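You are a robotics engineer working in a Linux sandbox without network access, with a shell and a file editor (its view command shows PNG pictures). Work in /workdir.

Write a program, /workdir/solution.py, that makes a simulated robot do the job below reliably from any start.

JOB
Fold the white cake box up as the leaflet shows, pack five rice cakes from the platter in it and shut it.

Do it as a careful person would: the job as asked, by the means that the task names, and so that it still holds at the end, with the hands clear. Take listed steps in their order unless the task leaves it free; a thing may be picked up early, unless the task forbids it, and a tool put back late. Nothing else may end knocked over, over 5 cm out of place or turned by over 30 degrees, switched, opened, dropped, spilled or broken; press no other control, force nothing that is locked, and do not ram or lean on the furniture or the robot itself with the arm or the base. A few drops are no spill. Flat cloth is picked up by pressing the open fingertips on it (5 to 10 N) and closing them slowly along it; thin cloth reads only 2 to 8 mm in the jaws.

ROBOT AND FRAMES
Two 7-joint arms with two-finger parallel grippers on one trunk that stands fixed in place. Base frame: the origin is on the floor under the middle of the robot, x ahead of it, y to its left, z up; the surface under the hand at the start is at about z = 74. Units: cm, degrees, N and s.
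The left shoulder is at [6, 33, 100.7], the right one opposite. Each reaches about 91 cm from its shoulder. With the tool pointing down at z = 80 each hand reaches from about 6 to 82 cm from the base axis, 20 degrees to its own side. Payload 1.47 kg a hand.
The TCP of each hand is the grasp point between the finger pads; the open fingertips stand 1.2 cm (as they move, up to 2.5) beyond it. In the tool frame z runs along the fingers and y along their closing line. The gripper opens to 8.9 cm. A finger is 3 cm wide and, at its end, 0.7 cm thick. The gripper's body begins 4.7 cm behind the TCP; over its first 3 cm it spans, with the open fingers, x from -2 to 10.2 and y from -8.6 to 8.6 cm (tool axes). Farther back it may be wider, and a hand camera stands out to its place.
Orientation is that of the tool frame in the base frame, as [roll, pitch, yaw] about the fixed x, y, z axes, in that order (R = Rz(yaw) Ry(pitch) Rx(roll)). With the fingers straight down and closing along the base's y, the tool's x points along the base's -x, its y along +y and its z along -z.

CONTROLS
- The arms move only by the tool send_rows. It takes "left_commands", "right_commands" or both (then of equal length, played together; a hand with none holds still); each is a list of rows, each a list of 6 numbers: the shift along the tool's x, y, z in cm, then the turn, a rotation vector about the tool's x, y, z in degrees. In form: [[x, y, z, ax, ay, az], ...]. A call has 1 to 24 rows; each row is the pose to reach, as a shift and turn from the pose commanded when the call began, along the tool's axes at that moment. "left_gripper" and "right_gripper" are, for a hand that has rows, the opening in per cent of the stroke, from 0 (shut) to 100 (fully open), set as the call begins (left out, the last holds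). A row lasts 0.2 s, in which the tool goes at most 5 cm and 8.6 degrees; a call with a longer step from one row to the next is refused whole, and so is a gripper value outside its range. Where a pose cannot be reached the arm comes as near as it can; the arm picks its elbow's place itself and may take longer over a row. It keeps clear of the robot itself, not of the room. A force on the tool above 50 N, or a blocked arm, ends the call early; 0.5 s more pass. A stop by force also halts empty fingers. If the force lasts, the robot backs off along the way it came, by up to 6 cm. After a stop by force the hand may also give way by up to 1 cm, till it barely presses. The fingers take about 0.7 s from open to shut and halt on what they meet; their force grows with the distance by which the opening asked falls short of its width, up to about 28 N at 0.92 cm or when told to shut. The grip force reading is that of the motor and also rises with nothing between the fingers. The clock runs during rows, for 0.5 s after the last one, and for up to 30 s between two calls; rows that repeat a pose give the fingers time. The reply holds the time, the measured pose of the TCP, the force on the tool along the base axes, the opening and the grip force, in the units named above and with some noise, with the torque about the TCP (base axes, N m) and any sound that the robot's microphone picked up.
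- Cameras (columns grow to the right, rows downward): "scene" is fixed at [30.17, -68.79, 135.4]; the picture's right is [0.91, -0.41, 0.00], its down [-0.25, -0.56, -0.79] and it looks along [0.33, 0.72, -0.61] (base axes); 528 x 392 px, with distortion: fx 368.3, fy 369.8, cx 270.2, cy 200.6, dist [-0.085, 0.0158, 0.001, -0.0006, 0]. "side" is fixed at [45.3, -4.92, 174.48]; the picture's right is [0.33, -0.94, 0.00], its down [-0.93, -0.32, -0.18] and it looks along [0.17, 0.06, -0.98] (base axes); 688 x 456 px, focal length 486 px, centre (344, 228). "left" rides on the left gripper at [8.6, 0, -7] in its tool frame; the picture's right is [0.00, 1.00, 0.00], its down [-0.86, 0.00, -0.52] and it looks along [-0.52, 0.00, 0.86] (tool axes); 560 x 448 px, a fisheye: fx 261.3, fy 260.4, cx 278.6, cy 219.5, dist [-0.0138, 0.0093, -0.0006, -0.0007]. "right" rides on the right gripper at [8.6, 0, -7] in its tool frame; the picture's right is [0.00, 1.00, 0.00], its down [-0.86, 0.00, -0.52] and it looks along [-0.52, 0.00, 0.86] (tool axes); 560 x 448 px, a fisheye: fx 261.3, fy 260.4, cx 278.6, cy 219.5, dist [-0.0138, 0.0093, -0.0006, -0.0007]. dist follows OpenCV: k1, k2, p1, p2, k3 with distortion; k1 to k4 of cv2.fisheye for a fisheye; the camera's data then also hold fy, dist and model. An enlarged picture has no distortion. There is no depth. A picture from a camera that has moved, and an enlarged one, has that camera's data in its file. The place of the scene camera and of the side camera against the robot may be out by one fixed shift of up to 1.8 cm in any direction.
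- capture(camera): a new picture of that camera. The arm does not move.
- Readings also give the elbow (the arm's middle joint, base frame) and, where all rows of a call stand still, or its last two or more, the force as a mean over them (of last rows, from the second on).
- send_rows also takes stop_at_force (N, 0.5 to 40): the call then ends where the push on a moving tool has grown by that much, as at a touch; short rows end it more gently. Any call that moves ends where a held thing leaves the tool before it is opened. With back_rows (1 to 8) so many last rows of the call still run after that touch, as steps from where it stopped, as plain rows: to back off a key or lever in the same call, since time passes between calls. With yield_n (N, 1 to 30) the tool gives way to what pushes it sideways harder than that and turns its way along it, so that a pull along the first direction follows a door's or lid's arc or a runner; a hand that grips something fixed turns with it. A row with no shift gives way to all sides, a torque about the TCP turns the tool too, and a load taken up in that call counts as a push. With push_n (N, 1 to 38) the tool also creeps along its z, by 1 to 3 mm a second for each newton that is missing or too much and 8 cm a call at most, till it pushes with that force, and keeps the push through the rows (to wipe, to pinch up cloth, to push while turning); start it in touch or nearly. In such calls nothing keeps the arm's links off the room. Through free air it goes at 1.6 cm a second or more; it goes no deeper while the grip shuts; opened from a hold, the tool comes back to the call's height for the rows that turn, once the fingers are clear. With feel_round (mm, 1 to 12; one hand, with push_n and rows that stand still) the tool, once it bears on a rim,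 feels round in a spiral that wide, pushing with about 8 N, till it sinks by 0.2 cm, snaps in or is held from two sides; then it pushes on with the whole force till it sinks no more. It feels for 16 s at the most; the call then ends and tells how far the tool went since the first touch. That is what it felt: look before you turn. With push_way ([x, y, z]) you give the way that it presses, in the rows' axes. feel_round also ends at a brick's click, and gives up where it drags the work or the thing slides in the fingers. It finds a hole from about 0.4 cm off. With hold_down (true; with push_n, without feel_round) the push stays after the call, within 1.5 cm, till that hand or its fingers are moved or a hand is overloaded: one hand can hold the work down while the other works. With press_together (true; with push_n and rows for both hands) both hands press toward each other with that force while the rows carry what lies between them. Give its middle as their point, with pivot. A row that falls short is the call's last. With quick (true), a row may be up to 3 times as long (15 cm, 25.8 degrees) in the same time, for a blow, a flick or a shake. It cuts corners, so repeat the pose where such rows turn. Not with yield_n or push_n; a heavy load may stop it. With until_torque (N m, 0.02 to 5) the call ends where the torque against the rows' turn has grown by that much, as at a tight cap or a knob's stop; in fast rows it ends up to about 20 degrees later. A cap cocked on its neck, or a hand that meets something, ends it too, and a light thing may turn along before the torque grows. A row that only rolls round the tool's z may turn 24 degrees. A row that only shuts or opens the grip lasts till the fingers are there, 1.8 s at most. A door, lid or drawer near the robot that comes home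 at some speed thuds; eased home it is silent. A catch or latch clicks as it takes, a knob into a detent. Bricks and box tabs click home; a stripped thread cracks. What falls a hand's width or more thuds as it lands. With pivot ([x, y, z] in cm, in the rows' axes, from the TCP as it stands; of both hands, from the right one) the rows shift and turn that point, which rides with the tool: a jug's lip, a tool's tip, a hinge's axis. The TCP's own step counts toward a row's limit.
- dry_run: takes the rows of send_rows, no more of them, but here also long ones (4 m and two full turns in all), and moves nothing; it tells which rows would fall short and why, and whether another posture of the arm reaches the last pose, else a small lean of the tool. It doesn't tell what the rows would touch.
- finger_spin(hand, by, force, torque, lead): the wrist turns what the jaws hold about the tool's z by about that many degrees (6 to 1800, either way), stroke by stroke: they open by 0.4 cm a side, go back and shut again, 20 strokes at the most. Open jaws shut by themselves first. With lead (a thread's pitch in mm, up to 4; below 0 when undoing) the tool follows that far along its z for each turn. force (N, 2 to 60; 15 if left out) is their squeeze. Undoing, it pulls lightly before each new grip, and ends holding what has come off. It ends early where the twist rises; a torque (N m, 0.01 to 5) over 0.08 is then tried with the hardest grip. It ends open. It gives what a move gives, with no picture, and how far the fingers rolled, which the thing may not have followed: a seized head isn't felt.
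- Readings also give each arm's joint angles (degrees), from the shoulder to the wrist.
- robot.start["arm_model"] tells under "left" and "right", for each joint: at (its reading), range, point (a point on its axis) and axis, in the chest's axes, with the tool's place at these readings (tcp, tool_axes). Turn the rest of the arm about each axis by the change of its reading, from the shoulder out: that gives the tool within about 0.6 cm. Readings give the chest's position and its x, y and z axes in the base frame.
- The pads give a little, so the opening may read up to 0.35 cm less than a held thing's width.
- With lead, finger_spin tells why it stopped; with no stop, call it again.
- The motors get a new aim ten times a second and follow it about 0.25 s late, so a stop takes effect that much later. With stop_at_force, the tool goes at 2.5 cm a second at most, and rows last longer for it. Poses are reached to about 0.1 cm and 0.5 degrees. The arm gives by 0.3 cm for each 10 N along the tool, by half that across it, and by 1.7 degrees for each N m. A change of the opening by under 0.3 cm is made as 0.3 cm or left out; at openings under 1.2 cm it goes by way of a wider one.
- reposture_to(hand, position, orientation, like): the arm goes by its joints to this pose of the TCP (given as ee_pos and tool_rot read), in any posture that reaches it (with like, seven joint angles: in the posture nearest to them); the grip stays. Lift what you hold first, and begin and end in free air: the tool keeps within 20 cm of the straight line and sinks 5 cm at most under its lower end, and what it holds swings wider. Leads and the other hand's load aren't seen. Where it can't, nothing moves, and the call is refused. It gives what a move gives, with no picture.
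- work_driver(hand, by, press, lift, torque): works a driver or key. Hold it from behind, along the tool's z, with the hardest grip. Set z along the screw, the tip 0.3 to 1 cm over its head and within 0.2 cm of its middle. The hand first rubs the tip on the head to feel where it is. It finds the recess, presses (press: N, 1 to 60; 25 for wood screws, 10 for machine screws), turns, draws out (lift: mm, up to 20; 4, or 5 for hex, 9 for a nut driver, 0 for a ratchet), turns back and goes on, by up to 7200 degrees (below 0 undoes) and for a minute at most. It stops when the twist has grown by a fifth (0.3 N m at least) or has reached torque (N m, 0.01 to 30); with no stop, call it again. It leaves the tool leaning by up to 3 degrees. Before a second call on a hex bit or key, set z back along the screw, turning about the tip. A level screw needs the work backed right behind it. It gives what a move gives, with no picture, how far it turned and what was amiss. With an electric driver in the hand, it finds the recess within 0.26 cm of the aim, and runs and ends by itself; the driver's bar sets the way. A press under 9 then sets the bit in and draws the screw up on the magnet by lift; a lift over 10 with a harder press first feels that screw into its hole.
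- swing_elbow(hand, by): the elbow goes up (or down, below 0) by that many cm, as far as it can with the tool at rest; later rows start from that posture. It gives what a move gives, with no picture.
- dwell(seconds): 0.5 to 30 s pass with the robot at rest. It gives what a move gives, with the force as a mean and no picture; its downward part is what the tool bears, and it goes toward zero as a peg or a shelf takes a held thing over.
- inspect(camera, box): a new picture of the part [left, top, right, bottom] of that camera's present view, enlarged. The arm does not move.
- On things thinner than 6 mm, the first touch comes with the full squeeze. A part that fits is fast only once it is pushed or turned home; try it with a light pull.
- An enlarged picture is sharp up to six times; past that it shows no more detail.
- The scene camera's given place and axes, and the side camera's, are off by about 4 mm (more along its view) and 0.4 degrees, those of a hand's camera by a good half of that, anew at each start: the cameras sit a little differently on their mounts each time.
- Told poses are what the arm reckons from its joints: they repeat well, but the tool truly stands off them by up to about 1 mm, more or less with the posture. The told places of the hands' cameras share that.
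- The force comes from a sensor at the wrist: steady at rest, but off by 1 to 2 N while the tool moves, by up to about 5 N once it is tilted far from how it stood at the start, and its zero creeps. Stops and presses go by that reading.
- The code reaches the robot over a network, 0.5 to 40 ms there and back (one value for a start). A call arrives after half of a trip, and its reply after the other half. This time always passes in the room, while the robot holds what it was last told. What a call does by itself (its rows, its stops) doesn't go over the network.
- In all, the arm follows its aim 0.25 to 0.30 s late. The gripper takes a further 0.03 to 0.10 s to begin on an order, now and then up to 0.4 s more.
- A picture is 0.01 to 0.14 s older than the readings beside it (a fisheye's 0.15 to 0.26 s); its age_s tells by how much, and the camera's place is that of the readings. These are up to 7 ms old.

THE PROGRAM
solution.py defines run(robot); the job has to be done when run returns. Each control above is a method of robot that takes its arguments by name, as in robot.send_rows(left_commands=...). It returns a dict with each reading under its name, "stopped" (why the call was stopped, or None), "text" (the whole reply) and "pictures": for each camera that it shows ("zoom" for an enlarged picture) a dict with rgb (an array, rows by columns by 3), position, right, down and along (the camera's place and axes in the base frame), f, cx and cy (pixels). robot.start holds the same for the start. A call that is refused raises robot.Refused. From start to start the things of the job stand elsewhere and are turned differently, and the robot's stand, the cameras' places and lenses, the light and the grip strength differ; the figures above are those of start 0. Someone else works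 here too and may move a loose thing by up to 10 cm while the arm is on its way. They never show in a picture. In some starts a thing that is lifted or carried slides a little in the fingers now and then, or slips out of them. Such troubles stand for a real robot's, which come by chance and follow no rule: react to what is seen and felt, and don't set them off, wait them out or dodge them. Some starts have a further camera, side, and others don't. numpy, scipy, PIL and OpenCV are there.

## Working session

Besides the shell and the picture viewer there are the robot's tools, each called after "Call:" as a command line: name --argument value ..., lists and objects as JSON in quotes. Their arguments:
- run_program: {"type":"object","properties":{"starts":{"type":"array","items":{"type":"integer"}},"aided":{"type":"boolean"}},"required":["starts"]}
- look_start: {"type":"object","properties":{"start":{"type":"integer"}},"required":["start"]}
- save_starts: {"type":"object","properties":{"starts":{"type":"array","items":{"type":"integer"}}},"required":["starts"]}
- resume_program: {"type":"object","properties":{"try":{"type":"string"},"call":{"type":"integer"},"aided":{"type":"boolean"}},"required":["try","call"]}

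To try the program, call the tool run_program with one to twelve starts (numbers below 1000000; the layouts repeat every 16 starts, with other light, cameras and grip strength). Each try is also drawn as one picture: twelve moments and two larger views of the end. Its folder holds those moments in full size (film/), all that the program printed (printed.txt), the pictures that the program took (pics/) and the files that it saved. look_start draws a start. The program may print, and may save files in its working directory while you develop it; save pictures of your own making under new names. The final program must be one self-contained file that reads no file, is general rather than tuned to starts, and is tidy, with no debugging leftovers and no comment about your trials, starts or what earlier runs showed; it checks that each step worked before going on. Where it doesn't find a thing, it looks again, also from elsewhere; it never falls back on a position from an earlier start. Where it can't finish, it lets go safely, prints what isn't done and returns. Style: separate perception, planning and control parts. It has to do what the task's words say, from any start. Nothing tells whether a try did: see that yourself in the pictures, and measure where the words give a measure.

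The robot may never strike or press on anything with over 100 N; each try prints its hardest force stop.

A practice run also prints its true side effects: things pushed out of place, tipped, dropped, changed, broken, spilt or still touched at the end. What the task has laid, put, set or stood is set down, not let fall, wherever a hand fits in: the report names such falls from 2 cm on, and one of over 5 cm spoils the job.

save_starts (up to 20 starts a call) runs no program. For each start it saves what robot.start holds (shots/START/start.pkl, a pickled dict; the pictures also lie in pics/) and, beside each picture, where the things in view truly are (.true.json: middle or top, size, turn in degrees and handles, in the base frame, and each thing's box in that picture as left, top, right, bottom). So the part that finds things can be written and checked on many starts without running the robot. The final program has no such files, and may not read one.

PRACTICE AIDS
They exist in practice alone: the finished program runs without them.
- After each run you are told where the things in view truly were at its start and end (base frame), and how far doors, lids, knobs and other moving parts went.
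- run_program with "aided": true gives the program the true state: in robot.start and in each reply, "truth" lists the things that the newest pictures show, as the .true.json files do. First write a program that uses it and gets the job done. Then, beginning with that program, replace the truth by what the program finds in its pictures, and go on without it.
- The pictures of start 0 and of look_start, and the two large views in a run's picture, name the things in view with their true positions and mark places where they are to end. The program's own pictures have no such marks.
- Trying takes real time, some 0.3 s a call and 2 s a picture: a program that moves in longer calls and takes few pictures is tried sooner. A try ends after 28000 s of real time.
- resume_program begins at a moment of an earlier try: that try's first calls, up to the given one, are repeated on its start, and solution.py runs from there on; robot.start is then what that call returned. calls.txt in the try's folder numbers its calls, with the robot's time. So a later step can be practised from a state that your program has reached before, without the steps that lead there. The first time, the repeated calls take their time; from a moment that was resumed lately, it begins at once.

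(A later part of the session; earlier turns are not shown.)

```bash
cd /workdir; cat src/30_planning.py
```

```text
# ======================================================================================
# Planning
#
# First the fingers' paths for each kind of fold, in the box frame; then the choice of
# hands, places and routes.
# ======================================================================================

HOVER = 7.0               # a hand waits this far back along its fingers
FOLDING_PLACE = vec(47, -12, 165)   # where both arms reach the walls well
CLOSING_PLACE = vec(47, -3, 165)    # and where they reach the lid well
OVERLOOK = {"left": Pose(vec(52, 22, 104), pointing_down(X)),
            "right": Pose(vec(52, -20, 104), pointing_down(X))}
LOOKOUT = {"left": Pose(vec(44, 24, 100), pointing_down(Y)),
           "right": Pose(vec(44, -42, 100), pointing_down(-Y))}


def hover(pose, distance=HOVER):
    return pose.shifted(-distance * pose.R[:, 2])


class EdgeFold:
    """Paths of a pad that lifts a flat panel by its edge and bends it over."""

    WIDE, NARROW, TILT = 6.0, 2.5, 4.5

    def __init__(self, name, width, flip):
        self.name, self.width = name, width
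        self.hinge, self.out = PANELS[name].hinge * (1, 1, 0), PANELS[name].out
        self.camera = flip * np.cross(self.out, Z)
        self.opening = self.WIDE
        self.start = self.pad(width + 0.8, 0.8)

    def pad(self, distance, height, opening=WIDE, tilt=TILT, side=1):
        R = pointing_down(self.camera, tilt, self.out)
        return pad_at(self.hinge + self.out * distance + Z * height, R, opening, side * self.out)

    def lifting(self, overtravel, top):
        arc = [(self.width * cos(a), self.width * sin(a) + 0.1) for a in np.arange(top, 2, -3)[::-1]]
        return [self.pad(d - overtravel, z) for d, z in [(self.width, 0.2), *arc]]

    def releasing(self):
        return [self.pad(self.width + 0.6, z) for z in (0.6 * self.width, 0.2)]

    def raising(self):
        path = [(0.77, 0.04), (0.71, 0.17), (0.6, 0.33), (0.46, 0.46), (0.25, 0.48), (0.1, 0.5)]
        return [self.pad(d * self.width, z * self.width) for d, z in path]

    def bending(self, angle):
        arm = self.width - 0.95
        return self.pad(arm * cos(angle) + CARD / 2 * sin(angle),
                        arm * sin(angle) + CARD / 2 * (1 - cos(angle)), self.NARROW)

    def keys(self):
        wide = [hover(self.start), self.start, *self.lifting(1.2, 44)[::7], self.raising()[-1]]
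        return [(wide, self.WIDE), ([self.bending(a) for a in (110, 150)], self.NARROW)]


class RollOver(EdgeFold):
    """Paths that stand the front wall up and roll the inner wall over the ears."""

    STRADDLE = 4.7

    def __init__(self, flip):
        super().__init__("front", WALL + WALL_TOP + INNER, flip)

    def curling(self):
        path = [(5.8, 5.8), (3.8, 6.8), (1.5, 7.3), (-1, 7.4)]
        return [self.pad(d, z, tilt=min(14, 8 + 3 * k)) for k, (d, z) in enumerate(path)]

    def letting_go(self):
        return [self.pad(d, z, tilt=14) for d, z in ((1.5, 7.4), (5, 7.6), (8, 9), (15, 9))]

    def straddling(self):
        path = [(11, 4), (7.2, 4.4), (5, 5.7), (3, 6.6), (1, 7.1), (-1, 7.1), (-3.2, 6.3)]
        return [self.pad(d, z, self.STRADDLE, 30, -1) for d, z in path]

    def rolling(self):
        """Poses and openings that keep one finger behind the wall and turn the inner wall down."""
        steps = []
        for angle, tilt in ((0, 30), (20, 22), (40, 12), (55, 5)):
            d = -WALL_TOP * sin(45 + angle / 2) - 3.4 * cos(angle) - CARD / 2 * sin(angle)
            z = WALL + CARD / 2 + WALL_TOP * cos(45 + angle / 2) - 3.4 * sin(angle) + CARD / 2 * cos(angle)
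            opening = (CARD / 2 - d) / cos(tilt)
            steps.append((self.pad(d, z, opening, tilt, -1), opening))
        return steps

    def pinch(self, height, opening):
        """Jaws over the double wall, with the outer finger on its outside."""
        return self.pad(CARD / 2, height, opening, 0)

    def on_rim(self, across, height):
        return tips_at(vec(across, FRONT_Y, RIM_Z + height), pointing_down(self.camera))

    def keys(self):
        wide = [hover(self.start), self.start, *self.curling()[1::2], self.letting_go()[-1]]
        return [(wide, self.WIDE), (self.straddling()[::2], self.STRADDLE), ([self.pinch(0.9, 3)], 3)]


class EarFold:
    """Paths of open jaws that sweep an ear in and press it over, against its side wall."""

    OPENING, PEAK = 4.2, 148

    def __init__(self, side, end, flip):
        self.side, self.end, self.R = side, end, pointing_down(flip * Y)
        self.opening = self.OPENING
        self.tip = EAR_Y + EAR[end]
        self.start = self.jaws(16.6, self.tip + 0.1)
        self.pressing = 0.45 + EAR[end] * sin(self.PEAK)

    def jaws(self, across, along, opening=OPENING):
        return pad_at(vec(self.side * across, self.end * along, 2), self.R, opening, self.side * X)

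    def sweeping(self):
        path = [(13, self.tip - 0.1), (10.1, self.tip - 1.4), (10.1, 8), (8.85, 6.5)]
        return [self.jaws(*point) for point in path] + [self.pressed(self.OPENING)]

    def pressed(self, opening):
        return self.jaws(8.85, 8.3 - 0.8 * EAR[self.end], opening)

    def keys(self):
        return [([hover(self.start), self.start, *self.sweeping(), hover(self.pressed(3))], self.OPENING)]


class FlapLift:
    """Paths of a hand that takes the lid by its flap and draws it up, taut, so that the back wall follows."""

    PULL, PEAK = 0.5, 55

    def __init__(self, flip, back, lid):
        R = pointing_down(flip * X)
        self.opening, self.rest = 5.5, vec(back, lid)
        self.start = self.carried(tips_at(vec(0, FLAP_Y + 1, 1.6), R, self.opening), back, lid)
        self.grip = tips_at(vec(0, FLAP_Y, 1.6), R).turned(PANELS["flap"].hinge, X * -10)

    @staticmethod
    def carried(pose, back, lid):
        """A pose at the flat lid's flap, carried along with the creases and kept fairly upright."""
        for crease, angle in (("flap", -0.6 * (back + lid)), ("lid", lid), ("back", back)):
            pose = pose.turned(PANELS[crease].hinge, X * angle)
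        return pose

    def gripping(self):
        return self.carried(self.grip, *self.rest)

    def lifting(self):
        taut = self.grip.shifted(Y * self.PULL)
        return [self.carried(taut, *angles) for angles in np.linspace(self.rest, (self.PEAK, 0), 12)[1:]]

    def easing(self):
        return [self.carried(self.grip, back, 0) for back in range(self.PEAK - 5, 29, -5)]

    def keys(self):
        return [([hover(self.start), self.start], self.opening), (self.lifting()[::5], 0)]


class LidPush:
    """Paths of a finger that gets behind the lid and pushes it upright."""

    LEAN = 50

    def __init__(self, flip):
        self.camera = flip * X
        self.opening = 0.0
        self.start = self.finger(FLAP_Y + 4, 3, self.LEAN, 0)

    def finger(self, y, z, lean, opening):
        return pad_at(vec(0, y, z), pointing_down(self.camera, lean, Y), opening, -Y)

    def standing_up(self):
        arc = [(10, 19.5), (20, 19), (30, 19), (40, 18.7), (50, 18.2), (60, 17.7), (70, 17), (80, 16), (88, 15)]
        return [self.finger(END_Y + r * cos(a), r * sin(a), self.LEAN, 0) for a, r in arc]

    def keys(self):
        return [([self.start, *self.standing_up()[::4]], 0)]


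class LidFork(LidPush):
    """And of the open jaws that go on from there: one finger lowers the lid, the other backs the wall."""

    FORK, MOST_LEAN = 8.0, 65

    def lowering(self, slope):
        """The pose that holds the lid at that angle over the tray, with the arm's give allowed for."""
        arm, slope = np.interp(slope, [0, 15, 45, 60, 92], [7.7, 7.5, 7.1, 7.3, 10]), slope - 2
        ahead, up = arm * cos(slope) - CARD / 2 * sin(slope), arm * sin(slope) + CARD / 2 * (1 + cos(slope))
        lean = min(self.MOST_LEAN, bearing(vec(ahead + 0.2, up + 0.8)))
        return self.finger(END_Y - ahead, WALL + up, lean, self.FORK)

    def keys(self):
        return super().keys() + [([self.lowering(a) for a in (92, 60, 0)], self.FORK)]


class FlapTuck:
    """Paths of the hand before the box: it holds the tray down and tucks the flap in."""

    SLOPE = 27            # of the lid, when the hand leaves the tray for the flap

    def __init__(self, flip):
        self.R = pointing_down(flip * X, 55, -Y)
        self.opening = 0.0
        self.start = lowest_at(vec(0, FRONT_Y + 0.35, RIM_Z + 0.4), self.R)

    def corner(self, y, z):
        """The pose that puts the fingertips' upper edge there."""
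        return tips_at(vec(0, y, z) - self.R[:, 1] * np.sign(self.R[1, 1]) * FINGER_THICKNESS, self.R)

    def tucking(self, slope, droop):
        """The pose that makes the flap droop by that angle when the lid has that slope."""
        y, z = END_Y - LID * cos(slope), WALL + CARD / 2 + LID * sin(slope)
        arm = min(2.3, (z - RIM_Z - 1.25) / max(sin(droop), 0.1))
        return self.corner(y - arm * cos(droop) - CARD / 2 * sin(droop), z - arm * sin(droop) + CARD / 2 * cos(droop))

    def above_flap(self):
        return [self.corner(FRONT_Y - 7, 13), self.tucking(self.SLOPE, 0).shifted(Z * 2)]

    def guiding(self):
        """Slopes of the lid, and the poses that lead the flap down behind the front wall."""
        return [(slope, self.tucking(slope, min(100, 70 + 2.2 * slope))) for slope in np.linspace(self.SLOPE, 9, 10)]

    def keys(self):
        return [([hover(self.start), self.start, *self.above_flap()], 0)]


class Pinch:
    """Jaws that take a standing wall, to slide the box by it."""

    def __init__(self, name, flip):
        out = PANELS[name].out
        wall = vec(0, FRONT_Y, 2.2) if name == "front" else vec(*PANELS[name].hinge[:2], 2.0)
        self.R = pointing_down(flip * np.cross(out, Z))
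        self.opening = 4.0
        self.start = tips_at(wall + 0.3 * out * (name != "front"), self.R, self.opening)
        self.grip = tips_at(wall, self.R)

    def keys(self):
        return [([hover(self.start), self.start], self.opening)]


class Team(NamedTuple):
    """One hand works while the other holds the box down."""
    hand: str
    task: object
    hold: Pose
    margin: float


class Planner:
    """Chooses hands, poses and routes that keep the arms in reach and clear."""

    def __init__(self, site):
        self.site = site

    @staticmethod
    def box_spheres(box):
        """Small spheres over those parts of the box that stand up from the table."""
        points = [vec(0, 0, -100)[None]]
        for name in PANELS:
            corners = box.corners(name)
            middle = corners.mean(0)
            for size in (1, 0.75, 0.5, 0.25) if name == "lid" else (1,):
                points.append(along_polygon(middle + size * (corners - middle), 1.2))
        points = np.vstack(points)
        points = box.to_base(points[abs(points[:, 2]) > 0.8])
        return np.column_stack([points, np.full(len(points), CARD / 2)])

    def margin(self, postures):
        """For each pose, how far it stays from the arm's limits and the things on the table."""
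        return np.minimum(postures.ease, 2 * self.site.headroom(postures))

    def sweep(self, hand, task, box):
        """The least margin of a hand over a task's key poses, and the room that it takes."""
        postures = [Postures(hand, [box.pose(pose) for pose in poses], opening) for poses, opening in task.keys()]
        margin = min(min(self.margin(each).min(), 4) - 0.002 * abs(each.roll).max() for each in postures)
        return margin, np.vstack([each.spheres for each in postures])

    def choose_hand(self, box, tasks, hands=HANDS):
        return max(itertools.product(hands, tasks), key=lambda option: self.sweep(*option, box)[0])

    def choose_pair(self, box, rear_tasks, front_tasks):
        """A hand for the lid with its task, and the other hand's task at the front wall."""
        def margin(option):
            hand, rear, front = option
            return min(self.sweep(hand, rear, box)[0], self.sweep(OTHER[hand], front, box)[0])
        return max(itertools.product(HANDS, rear_tasks, front_tasks), key=margin)

    def choose_team(self, box, tasks, spot):
        """The best team for one of some tasks, with the other hand pressing on a spot."""
        stances = [(lean, pointing_down(heading(camera), lean, heading(towards)))
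                   for lean in (0, 14, 27) for towards in range(0, 360, 45 if lean else 360)
                   for camera in range(0, 360, 30)]
        holds = [lowest_at(vec(*spot, CARD + 0.4), R) for _, R in stances]
        awkward = 0.02 * np.array([lean for lean, _ in stances])
        walls, best = self.box_spheres(box), None
        for hand in HANDS:
            down, up = (Postures(OTHER[hand], [box.pose(hover(hold, back)) for hold in holds]) for back in (0, HOVER))
            own = np.min([self.margin(down), self.margin(up), 2 * down.gap_to(walls) + 1], 0)
            for task in tasks:
                margin, room = self.sweep(hand, task, box)
                if best and margin < best.margin:
                    continue
                score = np.minimum(np.min([own, down.gap_to(room), up.gap_to(room) + 0.5], 0), margin)
                score = score - awkward - 0.002 * abs(down.roll)
                if not best or score.max() > best.margin:
                    best = Team(hand, task, holds[np.argmax(score)], score.max())
        return best

    def viewpoint(self, box, point, hands=HANDS):
        """A hand, and the pose from which its camera looks down on a point."""
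        poses = [Pose(point + Z * 21 - heading(a) * 3, pointing_down(heading(a), lean, -heading(a)))
                 for lean in (0, 15, -15) for a in range(0, 360, 15)]
        upright = np.array([-pose.R[2, 2] for pose in poses])
        scores = {}
        for hand in hands:
            postures = Postures(hand, poses, 6.5)
            margin = np.minimum(self.margin(postures), postures.gap_to(self.box_spheres(box)))
            scores[hand] = np.minimum(margin, 4) + 30 * upright - 0.003 * abs(postures.roll) - 0.02 * postures.stretch
        hand = max(scores, key=lambda hand: scores[hand].max())
        return hand, poses[np.argmax(scores[hand])]

    def work_place(self, box, wanted):
        """The free place nearest to the wanted one at which the box hardly overhangs the table."""
        outline = box.at([0, 0, wanted[2]]).to_base(box.edge_points(2.0))
        shifts = np.array(list(itertools.product(np.arange(-6, 6.1, 0.5), np.arange(-16, 10.1, 0.5), [0])))
        points = outline + (shifts + wanted * (1, 1, 0))[:, None]
        lack = np.maximum(3.5 - self.site.read(self.site.room, points).min(1), 0)
        lack += np.maximum(-4 - self.site.read(self.site.support, points).min(1), 0)
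        return wanted + shifts[np.argmin(norm(shifts) + 5 * lack)]

    def slide(self, box, goal, pinches):
        """A hand, its pinch and the places through which it slides the box to a goal."""
        goal = vec(*goal[:2], box.place[2] + wrap(goal[2] - box.place[2]))
        outline, travel = box.edge_points(1.5), goal - box.place
        ways = []
        for dx, dy, share in itertools.product(range(-12, 13, 4), range(-16, 17, 4), (0.1, 0.5, 0.9)):
            via = box.place + travel * (0.5, 0.5, share) + (dx, dy, 0)
            places = np.vstack([np.linspace(box.place, via, 12), np.linspace(via, goal, 12)[1:]])
            points = np.array([box.at(place).to_base(outline) for place in places])
            room = np.minimum(self.site.read(self.site.room, points), points[..., 0] - 13).min(1)
            length = norm(np.diff(places[:, :2], axis=0)).sum() + 10 * abs(share - 0.5)
            ways.append((0.05 * length + np.sum(np.maximum(2.5 - room, 0) ** 2), places))
        best = None
        for (cost, places), hand, pinch in itertools.product(sorted(ways, key=lambda way: way[0])[:25], HANDS, pinches):
            postures = Postures(hand, [box.at(place).pose(pinch.grip) for place in places])
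            margin = min(self.margin(postures).min(), self.sweep(hand, pinch, box)[0])
            cost += 5 * max(2 - margin, 0) ** 2 + 1000 * (abs(np.diff(postures.roll)).max() > 90)
            if not best or cost < best[0]:
                best = cost, hand, pinch, places
        return best[1:]

    @staticmethod
    def crossing(hand, start, goal, roll):
        """Poses between two poses that roll the wrist, now at `roll`, the way it can go."""
        def outward(p, tilt):
            return bearing(p - SHOULDER[hand] + 22 * rotation(tilt)[:, 2])

        def split(pose):
            axis = np.cross(-Z, pose.R[:, 2])
            tilt = axis / max(norm(axis), 1e-9) * np.degrees(np.arccos(np.clip(-pose.R[2, 2], -1, 1)))
            return tilt, wrap(bearing(rotation(-tilt) @ pose.R[:, 0]) - outward(pose.p, tilt))

        (tilt0, roll0), (tilt1, roll1) = split(start), split(goal)
        roll0 += 360 * round((roll - roll0) / 360)
        count = int(max(abs(roll1 - roll0) / 7, norm(goal.p - start.p) / 3, norm(tilt1 - tilt0) / 4)) + 1
        poses = []
        for share in np.arange(1, count + 1) / count:
            p, tilt = start.p + share * (goal.p - start.p), tilt0 + share * (tilt1 - tilt0)
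            camera = heading(outward(p, tilt) + roll0 + share * (roll1 - roll0))
            poses.append(Pose(p, rotation(tilt) @ pointing_down(camera)))
        return poses

    def route(self, hand, start, goal, roll, opening, other, walls):
        """The cost, the least gap and the poses of the best way up, over and down to a goal."""
        options = []
        for height in (0, 12, 16, 21, 27, 33):
            up, over = (pose.shifted(Z * max(0, self.site.table + height - pose.p[2])) for pose in (start, goal))
            poses = [start.shifted(rise) for rise in np.linspace(0, up.p - start.p, 4)[1:] if rise[2] > 0]
            poses += self.crossing(hand, up, over, roll)
            poses += [goal.shifted(rise) for rise in np.linspace(over.p - goal.p, 0, 4)[1:] if over.p[2] > goal.p[2]]
            postures = Postures(hand, poses, opening)
            gaps = np.min([postures.gap_to(other), postures.gap_to(walls), self.site.headroom(postures)], 0)
            reach = (64.5 - postures.stretch).min()
            cost = np.sum(np.maximum(2 - gaps, 0) ** 2) + 10 * max(1 - reach, 0) ** 2 + 0.03 * len(poses)
            options.append((cost, gaps.min(), poses))
        return min(options, key=lambda option: option[0])

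    def routes(self, box, poses, rolls, openings, goals):
        """Legs (hand, poses) that bring the hands to their goals, one hand at a time."""
        direct = [list(order) for order in itertools.permutations(goals.items())]
        detours = [[(hand, LOOKOUT[hand])] + order for hand in HANDS for order in direct if order[0][0] != hand]
        walls, best = self.box_spheres(box), None
        for order in direct + detours:
            now, rolled, legs, total, least = dict(poses), dict(rolls), [], 0, np.inf
            for hand, goal in order:
                other = Postures(OTHER[hand], [now[OTHER[hand]]], openings[OTHER[hand]]).spheres
                cost, gap, way = self.route(hand, now[hand], goal, rolled[hand], openings[hand], other, walls)
                now[hand], rolled[hand] = goal, 0
                legs, total, least = legs + [(hand, way)], total + cost + 1, min(least, gap)
            if not best or total < best[0]:
                best = total, least, legs
        return best[1:]

    @staticmethod
    def cake_grip(cake, R):
        return tips_at(cake + Z * (0.7 + FINGER_WIDTH / 4 * abs(R[2, 0])), R, CAKE_WIDTH)

    @staticmethod
    def cake_room(pose, opening, others):
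        """How far the fingers of a grip stay from the other cakes."""
        if not len(others):
            return np.inf
        tips = [pose.p + pose.R @ (x, y * (opening / 2 + FINGER_THICKNESS), 2) for x in (-1.5, 0, 1.5) for y in (-1, 1)]
        return cdist(np.array(tips)[:, :2], np.array(others)[:, :2]).min() - CAKE_WIDTH / 2

    def cake_place(self, box, packed):
        """A free place on the box's floor: one of the neat ones if possible."""
        spare = list(itertools.product(np.arange(-5, 5.1, 0.5), np.arange(-3.4, 4.4, 0.5)))

        def room(place):
            point = box.to_base(vec(*place, CARD))
            fingers = self.cake_room(self.cake_grip(point, box.axes @ pointing_down(X)), 5, packed)
            return min([fingers + 0.3] + [norm((point - cake)[:2]) - CAKE_WIDTH for cake in packed])

        return next((place for place in CAKE_PLACES if room(place) > 0.2), None) or max(spare, key=room)

    def cake_stances(self, box, hand, cake, others, headings):
        """Grips of a hand on a cake, each with its margin and its wrist's roll."""
        stances = list(itertools.product((0, 15, -15, 30, -30), headings))
        poses = [self.cake_grip(cake, pointing_down(heading(a), lean, heading(a))) for lean, a in stances]
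        down, up = (Postures(hand, [hover(pose, back) for pose in poses], 6.5) for back in (0, HOVER))
        room = [3 * self.cake_room(pose, 6.5, others) + 2 for pose in poses]
        clear = 2 * np.minimum(self.site.headroom(down, PLATTER_HEIGHT + CAKE_HEIGHT), down.gap_to(self.box_spheres(box)))
        margins = np.minimum(np.min([down.ease, up.ease, room, clear + 1], 0), 3)
        return poses, margins - 0.05 * abs(np.array(stances)[:, 0]), down.roll

    def choose_grip(self, box, cake, others):
        """The hand and the grip with which a cake is best taken."""
        best = None
        for hand in HANDS:
            poses, margins, rolls = self.cake_stances(box, hand, cake, others, range(0, 360, 15))
            scores = margins - 0.004 * abs(rolls) + 0.2 * (hand == "left")
            if not best or scores.max() > best[0]:
                best = scores.max(), hand, poses[np.argmax(scores)]
        return best[1:]

    def choose_release(self, box, hand, place, roll):
        """The hand's pose, in the box frame, that sets a cake down at a place."""
        point = box.to_base(vec(*place, CARD))
        poses, margins, rolls = self.cake_stances(box, hand, point, [], box.place[2] + vec(0, 180))
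        best = poses[np.argmax(margins - 0.004 * abs(rolls - roll))]
        return Pose(box.to_box(best.p), box.axes.T @ best.R)

    def carrying(self, hand, box, start, goal, roll):
        """Poses that carry a cake to above its place, as low as the way allows."""
        def at_height(pose, height):
            return pose.shifted(Z * (goal.p[2] - CARD + height - pose.p[2]))

        poses = []
        for pose in [start, *self.crossing(hand, start, goal, roll)]:
            near = np.all(abs(box.to_box(pose.p)[:2]) < vec(SIDE_X, END_Y) + 9)
            poses.append(at_height(pose, 1.1 + (RIM_Z if near else PLATTER_HEIGHT + CAKE_HEIGHT)))
        return poses
```

```bash
cd /workdir; cat src/40_arms.py; sed -n 1,230p src/50_job.py
```

```text
# ======================================================================================
# Control of the arms
# ======================================================================================

MAX_ROWS = 24
ARM_STIFFNESS = 30        # N for each cm that a hand is pressed down


class Arms:
    """Sends the hands along paths of poses and keeps the robot's latest readings."""

    def __init__(self, robot):
        self.robot, self.readings = robot, dict(robot.start)
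        self.aim = {hand: self.pose(hand) for hand in HANDS}
        self.clicks = 0
        self.holder = None    # the hand that holds the box down
        self.carrier = None   # the hand that holds a cake

    def call(self, control, **arguments):
        try:
            reply = getattr(self.robot, control)(**arguments)
        except self.robot.Refused as refusal:
            raise Setback(f"{control} was refused: {refusal}") from refusal
        self.readings.update(reply)
        self.clicks += sum(line.count("click") for line in reply["text"].splitlines() if "heard" in line)
        return reply

    def pose(self, hand):
        turn = Rotation.from_euler("xyz", self.readings[f"{hand}_tool_rot"], degrees=True)
        return Pose(vec(*self.readings[f"{hand}_ee_pos"]), turn.as_matrix())

    def force(self, hand):
        return vec(*self.readings[f"{hand}_wrist_force"])

    def opening(self, hand):
        return self.readings[f"{hand}_gripper_width"]

    def roll(self, hand):
        return self.readings[f"{hand}_joint angles"][6] * (1 if hand == "left" else -1)

    def posture(self, hand):
        return Postures(hand, [self.pose(hand)], self.opening(hand))

    def spheres(self):
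        return np.vstack([self.posture(hand).spheres[0] for hand in HANDS])

    def rows(self, paths, step, turn):
        """Paths of equal length cut into rows, each with a pose for every moving hand."""
        rows, last = [], self.aim
        for poses in zip(*paths.values()):
            goal = dict(zip(paths, poses))
            shifts = {hand: goal[hand].p - last[hand].p for hand in paths}
            turns = {hand: rotation_vector(goal[hand].R @ last[hand].R.T) for hand in paths}
            count = 1 + int(max(max(norm(shifts[hand]) / step, norm(turns[hand]) / turn) for hand in paths))
            for share in np.arange(1, count + 1) / count:
                rows.append({hand: Pose(last[hand].p + share * shifts[hand],
                                        rotation(share * turns[hand]) @ last[hand].R) for hand in paths})
            last = goal
        return rows

    def send(self, rows, openings, options):
        arguments = {f"{hand}_gripper": float(np.clip(100 * width / STROKE, 0, 100)) for hand, width in openings.items()}
        for hand in rows[0]:
            p, R = self.aim[hand]
            arguments[f"{hand}_commands"] = [
                [*((row[hand].p - p) @ R).tolist(), *rotation_vector(R.T @ row[hand].R).tolist()] for row in rows]
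        return self.call("send_rows", **arguments, **options)

    def move(self, paths, step=3.0, turn=7.0, openings=None, **options):
        """Play the hands' paths together.  Gives False if a touch ended them early."""
        rows, openings, restarts = self.rows(paths, step, turn), openings or {}, 0
        while rows:
            batch, rows = rows[:MAX_ROWS], rows[MAX_ROWS:]
            reply = self.send(batch, openings, options)
            stopped, short = reply["stopped"], "out of reach" in reply["text"]
            self.aim.update({hand: self.pose(hand) for hand in paths} if stopped or short else batch[-1])
            if stopped and "left the tool" in stopped and restarts < 4:
                done = int(re.search(r"row (\d+)|$", stopped).group(1) or 1) - 1
                rows, restarts = batch[min(done, len(batch) - 1):] + rows, restarts + 1
            elif stopped and "as much as was asked" in stopped:
                return False
            elif stopped:
                raise Setback(stopped)
            elif short and any(self.misses(hand, batch[-1][hand]) for hand in paths):
                raise Setback("a pose is out of reach")
            else:
                openings = {}
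            if rows and (stopped or short):
                rows = self.rows({hand: [row[hand] for row in rows] for hand in paths}, step + 0.1, turn + 0.1)
        return True

    def misses(self, hand, goal):
        pose = self.pose(hand)
        return norm(pose.p - goal.p) > 1.0 or norm(rotation_vector(pose.R @ goal.R.T)) > 4

    def grip(self, hand, opening):
        self.move({hand: [self.aim[hand]] * 3}, openings={hand: opening})

    def grip_softly(self, hand, width, squash):
        """Close on a soft thing of some width in short steps, until it is squashed by about that much."""
        for _ in range(8):
            if self.opening(hand) > width - squash + 0.16:
                self.send([{hand: self.aim[hand]}], {hand: min(self.opening(hand) - 0.32, width + 0.07)}, {})
                self.wait(0.5)
                self.aim[hand] = self.pose(hand)

    def travel(self, hand, poses, opening=None):
        """Go through free air with the elbow up, and come to rest."""
        elbow, wanted = vec(*self.readings[f"{hand}_elbow"]), self.posture(hand).elbow[0]
        if norm(wanted - elbow) > 2.5 and wanted[2] - elbow[2] > 0.3:
            self.call("swing_elbow", hand=hand, by=float(max(1.0, wanted[2] - elbow[2])))
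            self.aim[hand] = self.pose(hand)
        self.move({hand: poses + poses[-1:]}, 4.0, 8.3, {} if opening is None else {hand: opening})
        self.aim[hand] = self.pose(hand)

    def press(self, hand, force):
        """Lower a hand that hovers just over something until it presses with about that force."""
        start, free, self.holder = self.pose(hand), self.force(hand), hand
        lack = force
        for _ in range(6):
            self.move({hand: [self.aim[hand].shifted(-Z * lack / ARM_STIFFNESS)] * 3}, 0.4)
            lack = force - (self.force(hand) - free)[2]
            if lack < 0.17 * force or start.p[2] - self.pose(hand).p[2] > 1.5:
                break
        if lack > 0.4 * force:
            raise Setback("the holding finger finds nothing to press on")

    def withdraw(self, hand, distance=HOVER):
        """Rise a little, then draw back along the fingers."""
        risen = hover(self.aim[hand], 0.7).shifted(Z * 1.0)
        self.holder = None if hand == self.holder else self.holder
        self.move({hand: [risen] + [hover(risen, distance - 1.7)] * 2})
        self.aim[hand] = self.pose(hand)

    def wait(self, seconds):
        self.call("dwell", seconds=seconds)
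# ======================================================================================
# Control of the job
# ======================================================================================

CREASE_TIME = 9           # seconds for which a crease is held bent, so that it sets
CAKE_SQUASH = 0.6         # enough to carry a cake, and far from denting it
WALL_CLEARANCE = 3.1      # a packed cake's middle keeps this far from where wings and flap go in
TRIES = 6


class Bench:
    """What is known of the box and the table, and the looks and moves that all steps share."""

    def __init__(self, robot):
        self.arms = Arms(robot)
        self.mounts = dict.fromkeys(HANDS, np.zeros(6))
        self.box = self.planner = None
        self.views = []       # the latest ones
        self.unsure = set()   # creases that were worked on and aren't measured yet

    # ---- looking

    def view(self, hand):
        picture = self.arms.call("capture", camera=hand)["pictures"][hand]
        return View(hand, picture, self.arms.spheres(), self.mounts[hand])

    def survey(self):
        """Find the flat blank and the platter, and calibrate the cameras on the blank."""
        views = []
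        for poses in (OVERLOOK, LOOKOUT):
            for hand in reversed(HANDS):
                self.arms.travel(hand, Planner.crossing(hand, self.arms.aim[hand], poses[hand], self.arms.roll(hand)))
            views += [self.view(hand) for hand in HANDS]
        rough = search_box(views, Box((50, -10, 0), NOMINAL_TABLE), range(0, 360, 3), 50)
        box, mounts = calibrate(views, settle_box(views, rough, ()).box)
        if not fit_box(views, box).good:
            raise Setback("the blank isn't seen alike from all sides")
        self.planner = Planner(Site(views, box))
        self.box, self.mounts = box, mounts

    def locate(self):
        """Find the box and the platter anew; gives how far they have moved."""
        self.views = [self.view(hand) for hand in HANDS]
        fit = track_box(self.views, self.box, self.unsure)
        if not fit.good:
            raise Setback("the box isn't seen")
        moved, self.box = fit.box.distance_to(self.box), fit.box
        return max(moved, self.planner.site.track_platter(self.views, self.box) / 2)

    def confirm(self):
        if self.locate() > 1.5:
            raise Setback("something has moved")

    def look_at(self, point, hands=HANDS):
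        hand, pose = self.planner.viewpoint(self.box, point, hands)
        self.go_to({hand: pose, OTHER[hand]: LOOKOUT[OTHER[hand]]})
        return hand

    def inspect(self):
        """Locate the box and measure the creases that were worked on, from elsewhere if need be."""
        moves = [partial(self.go_to, OVERLOOK), partial(self.look_at, self.box.origin), partial(self.go_to, LOOKOUT)]
        if "back" not in self.unsure:     # the lid shows well only from afar
            moves.insert(0, lambda: None)
        for move, least_lead in zip(moves, (7, 4, 0)):
            move()
            try:
                self.locate()
            except Setback:
                continue
            for crease in list(self.unsure):
                box, lead = likeliest_fold(self.views, self.box, fold_states(crease))
                if lead > least_lead:
                    self.box = box
                    self.unsure.remove(crease)
            if not self.unsure:
                return
        raise Setback("the state of the box isn't seen")

    # ---- moving

    def go_to(self, goals, openings=None):
        """Bring hands through free air to poses in the base frame; one that carries a cake stays."""
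        arms, openings = self.arms, openings or {}
        widths = {hand: max(arms.opening(hand), openings.get(hand, 0)) for hand in HANDS}
        goals = {hand: goal for hand, goal in goals.items()
                 if hand != arms.carrier and (hand in openings or arms.misses(hand, goal))}
        if goals:
            gap, legs = self.planner.routes(self.box, arms.aim, {hand: arms.roll(hand) for hand in HANDS}, widths, goals)
            for hand, poses in legs:
                arms.travel(hand, poses, openings.get(hand))

    def approach(self, starts, openings):
        """Hover over poses in the box frame, any other hand out of the way, and look again."""
        self.go_to({**LOOKOUT, **{hand: self.box.pose(hover(pose)) for hand, pose in starts.items()}}, openings)
        self.confirm()

    def follow(self, hand, poses, step, opening=None, **options):
        """Move a hand through poses in the box frame."""
        openings = {} if opening is None else {hand: opening}
        return self.arms.move({hand: [self.box.pose(pose) for pose in poses]}, step, openings=openings, **options)

    def feel(self, hand, poses, limit=12, step=0.5):
        """The same, slowly, on a way that should be free."""
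        if not self.follow(hand, poses, step, stop_at_force=limit):
            raise Setback("a finger met something on its way")

    def descend(self, hand, pose):
        self.follow(hand, [hover(pose)], 3)
        self.feel(hand, [pose])

    def engage(self, team, force):
        """Hold the box down with one hand and bring the other to the start of its task."""
        helper = OTHER[team.hand]
        self.approach({team.hand: team.task.start, helper: team.hold}, {team.hand: team.task.opening, helper: 0})
        self.descend(helper, team.hold)
        self.arms.press(helper, force)
        self.confirm()
        self.descend(team.hand, team.task.start)

    def expect(self, crease, angles):
        """Note that a crease is being worked on, and how it should come to stand."""
        self.unsure.add(crease)
        self.box = self.box.folded(angles)

    def disengage(self, hand):
        """Take the working hand away, then the one that holds the box, and see what came of it."""
        self.arms.withdraw(hand)
        if self.arms.holder:
            self.arms.withdraw(self.arms.holder)
        self.inspect()

    def release(self):
        """Let go of the box wherever the hands are, and draw them back from it, the holding one last."""
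        arms = self.arms
        low = [hand for hand in sorted(HANDS, key=lambda hand: hand == arms.holder)
               if hand != arms.carrier and arms.pose(hand).p[2] < self.box.table + 10]
        for hand in low:
            if hand != arms.holder and arms.opening(hand) < 3:
                arms.grip(hand, 3)
        for hand in low * 2:
            if arms.pose(hand).p[2] < self.box.table + 10:
                with contextlib.suppress(Setback):
                    arms.withdraw(hand, 8)

    def bring_to(self, wanted):
        """Slide the box, by a wall that stands, to where the next step is in reach."""
        for _ in range(TRIES):
            goal = self.planner.work_place(self.box, wanted)
            if self.box.distance_to(self.box.at(goal)) < 3.5:
                return
            walls = [name for name in (("side", 1), ("side", -1), "front") if self.box.angles[name] > 70]
            pinches = [Pinch(name, flip) for name in walls for flip in (1, -1)]
            hand, pinch, places = self.planner.slide(self.box, goal, pinches)
            self.approach({hand: pinch.start}, {hand: pinch.opening})
            self.descend(hand, pinch.start)
            self.follow(hand, [pinch.grip] * 3, 1, opening=0)
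            if self.arms.opening(hand) < CARD / 2:
                raise Setback("the wall isn't between the fingers")
            self.arms.move({hand: [self.box.at(place).pose(pinch.grip) for place in places]}, 1.5, 4)
            self.box = self.box.at(places[-1])
            self.arms.grip(hand, pinch.opening)
            self.disengage(hand)
        raise Setback("the box doesn't stay where it is put")


class Job(Bench):
    """The steps of the job.  Each goes on from the state that the box is found in."""

    def __init__(self, robot):
        super().__init__(robot)
        self.packed = []      # the cakes that were last seen to lie well in the box, in its frame

    def stands(self, crease, least):
        return crease not in self.unsure and self.box.angles[crease] >= least

    # ---- folding

    def lift_edge(self, hand, fold, push, top):
        """Seat a fingertip on the table, press its pad against a panel's edge and lift the edge."""
        free, out = self.arms.force(hand), self.box.axes @ fold.out
        for height in np.arange(-0.1, -0.65, -0.1):
            self.follow(hand, [fold.pad(fold.width + 0.7, height)], 0.3)
            if (self.arms.force(hand) - free)[2] > 2:
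                break
        overtravel, lack = 1.2, 0
        for _ in range(3):
            overtravel += min(0.8, lack / 10)
            self.follow(hand, [fold.pad(fold.width - overtravel, height)], 0.4)
            lack = push - (self.arms.force(hand) - free) @ out
            if lack < 2:
                break
        give = (self.arms.pose(hand).p - self.arms.aim[hand].p) @ out + (self.arms.opening(hand) - fold.WIDE) / 2
        self.follow(hand, fold.lifting(overtravel, top), 0.45)
        if (self.arms.force(hand) - free) @ out < 1.5:
            raise Setback("the edge slipped off the finger")
        if lack < push / 2:
            self.box = self.box.at(self.box.place + 0.75 * (give - overtravel) * out)

    def fold_by_edge(self, team, peak, rest):
        hand, fold = team.hand, team.task
        flat = self.box.angles[fold.name] < 14
        self.engage(team, 29)
        self.unsure.add(fold.name)
        if flat:
            self.lift_edge(hand, fold, 15, 44)
            self.follow(hand, fold.releasing(), 0.8)
        self.follow(hand, fold.raising(), 0.45)
        self.expect(fold.name, {fold.name: rest})
        self.follow(hand, [fold.bending(angle) for angle in np.linspace(80, peak, 10)], 0.5, fold.NARROW)
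        self.arms.wait(CREASE_TIME)
        self.follow(hand, [fold.bending(angle) for angle in np.linspace(peak, rest - 20, 6)], 1)
        self.disengage(hand)

    def edge_team(self, name, width, spot):
        return self.planner.choose_team(self.box, [EdgeFold(name, width, flip) for flip in (1, -1)], spot)

    def sides_up(self):
        return [side for side in (1, -1) if self.stands(("side", side), 76)]

    def fold_side(self):
        if self.sides_up():
            self.bring_to(FOLDING_PLACE)
        teams = [self.edge_team(("side", side), WALL, (-5 * side, 0)) for side in (1, -1) if side not in self.sides_up()]
        self.fold_by_edge(max(teams, key=lambda team: team.margin), 152, 84)

    def fold_ear(self, side, end):
        self.bring_to(FOLDING_PLACE)
        team = self.planner.choose_team(self.box, [EarFold(side, end, flip) for flip in (1, -1)], (0, -5.5 * end))
        hand, fold, name = team.hand, team.task, ("ear", side, end)
        self.engage(team, 20)
```

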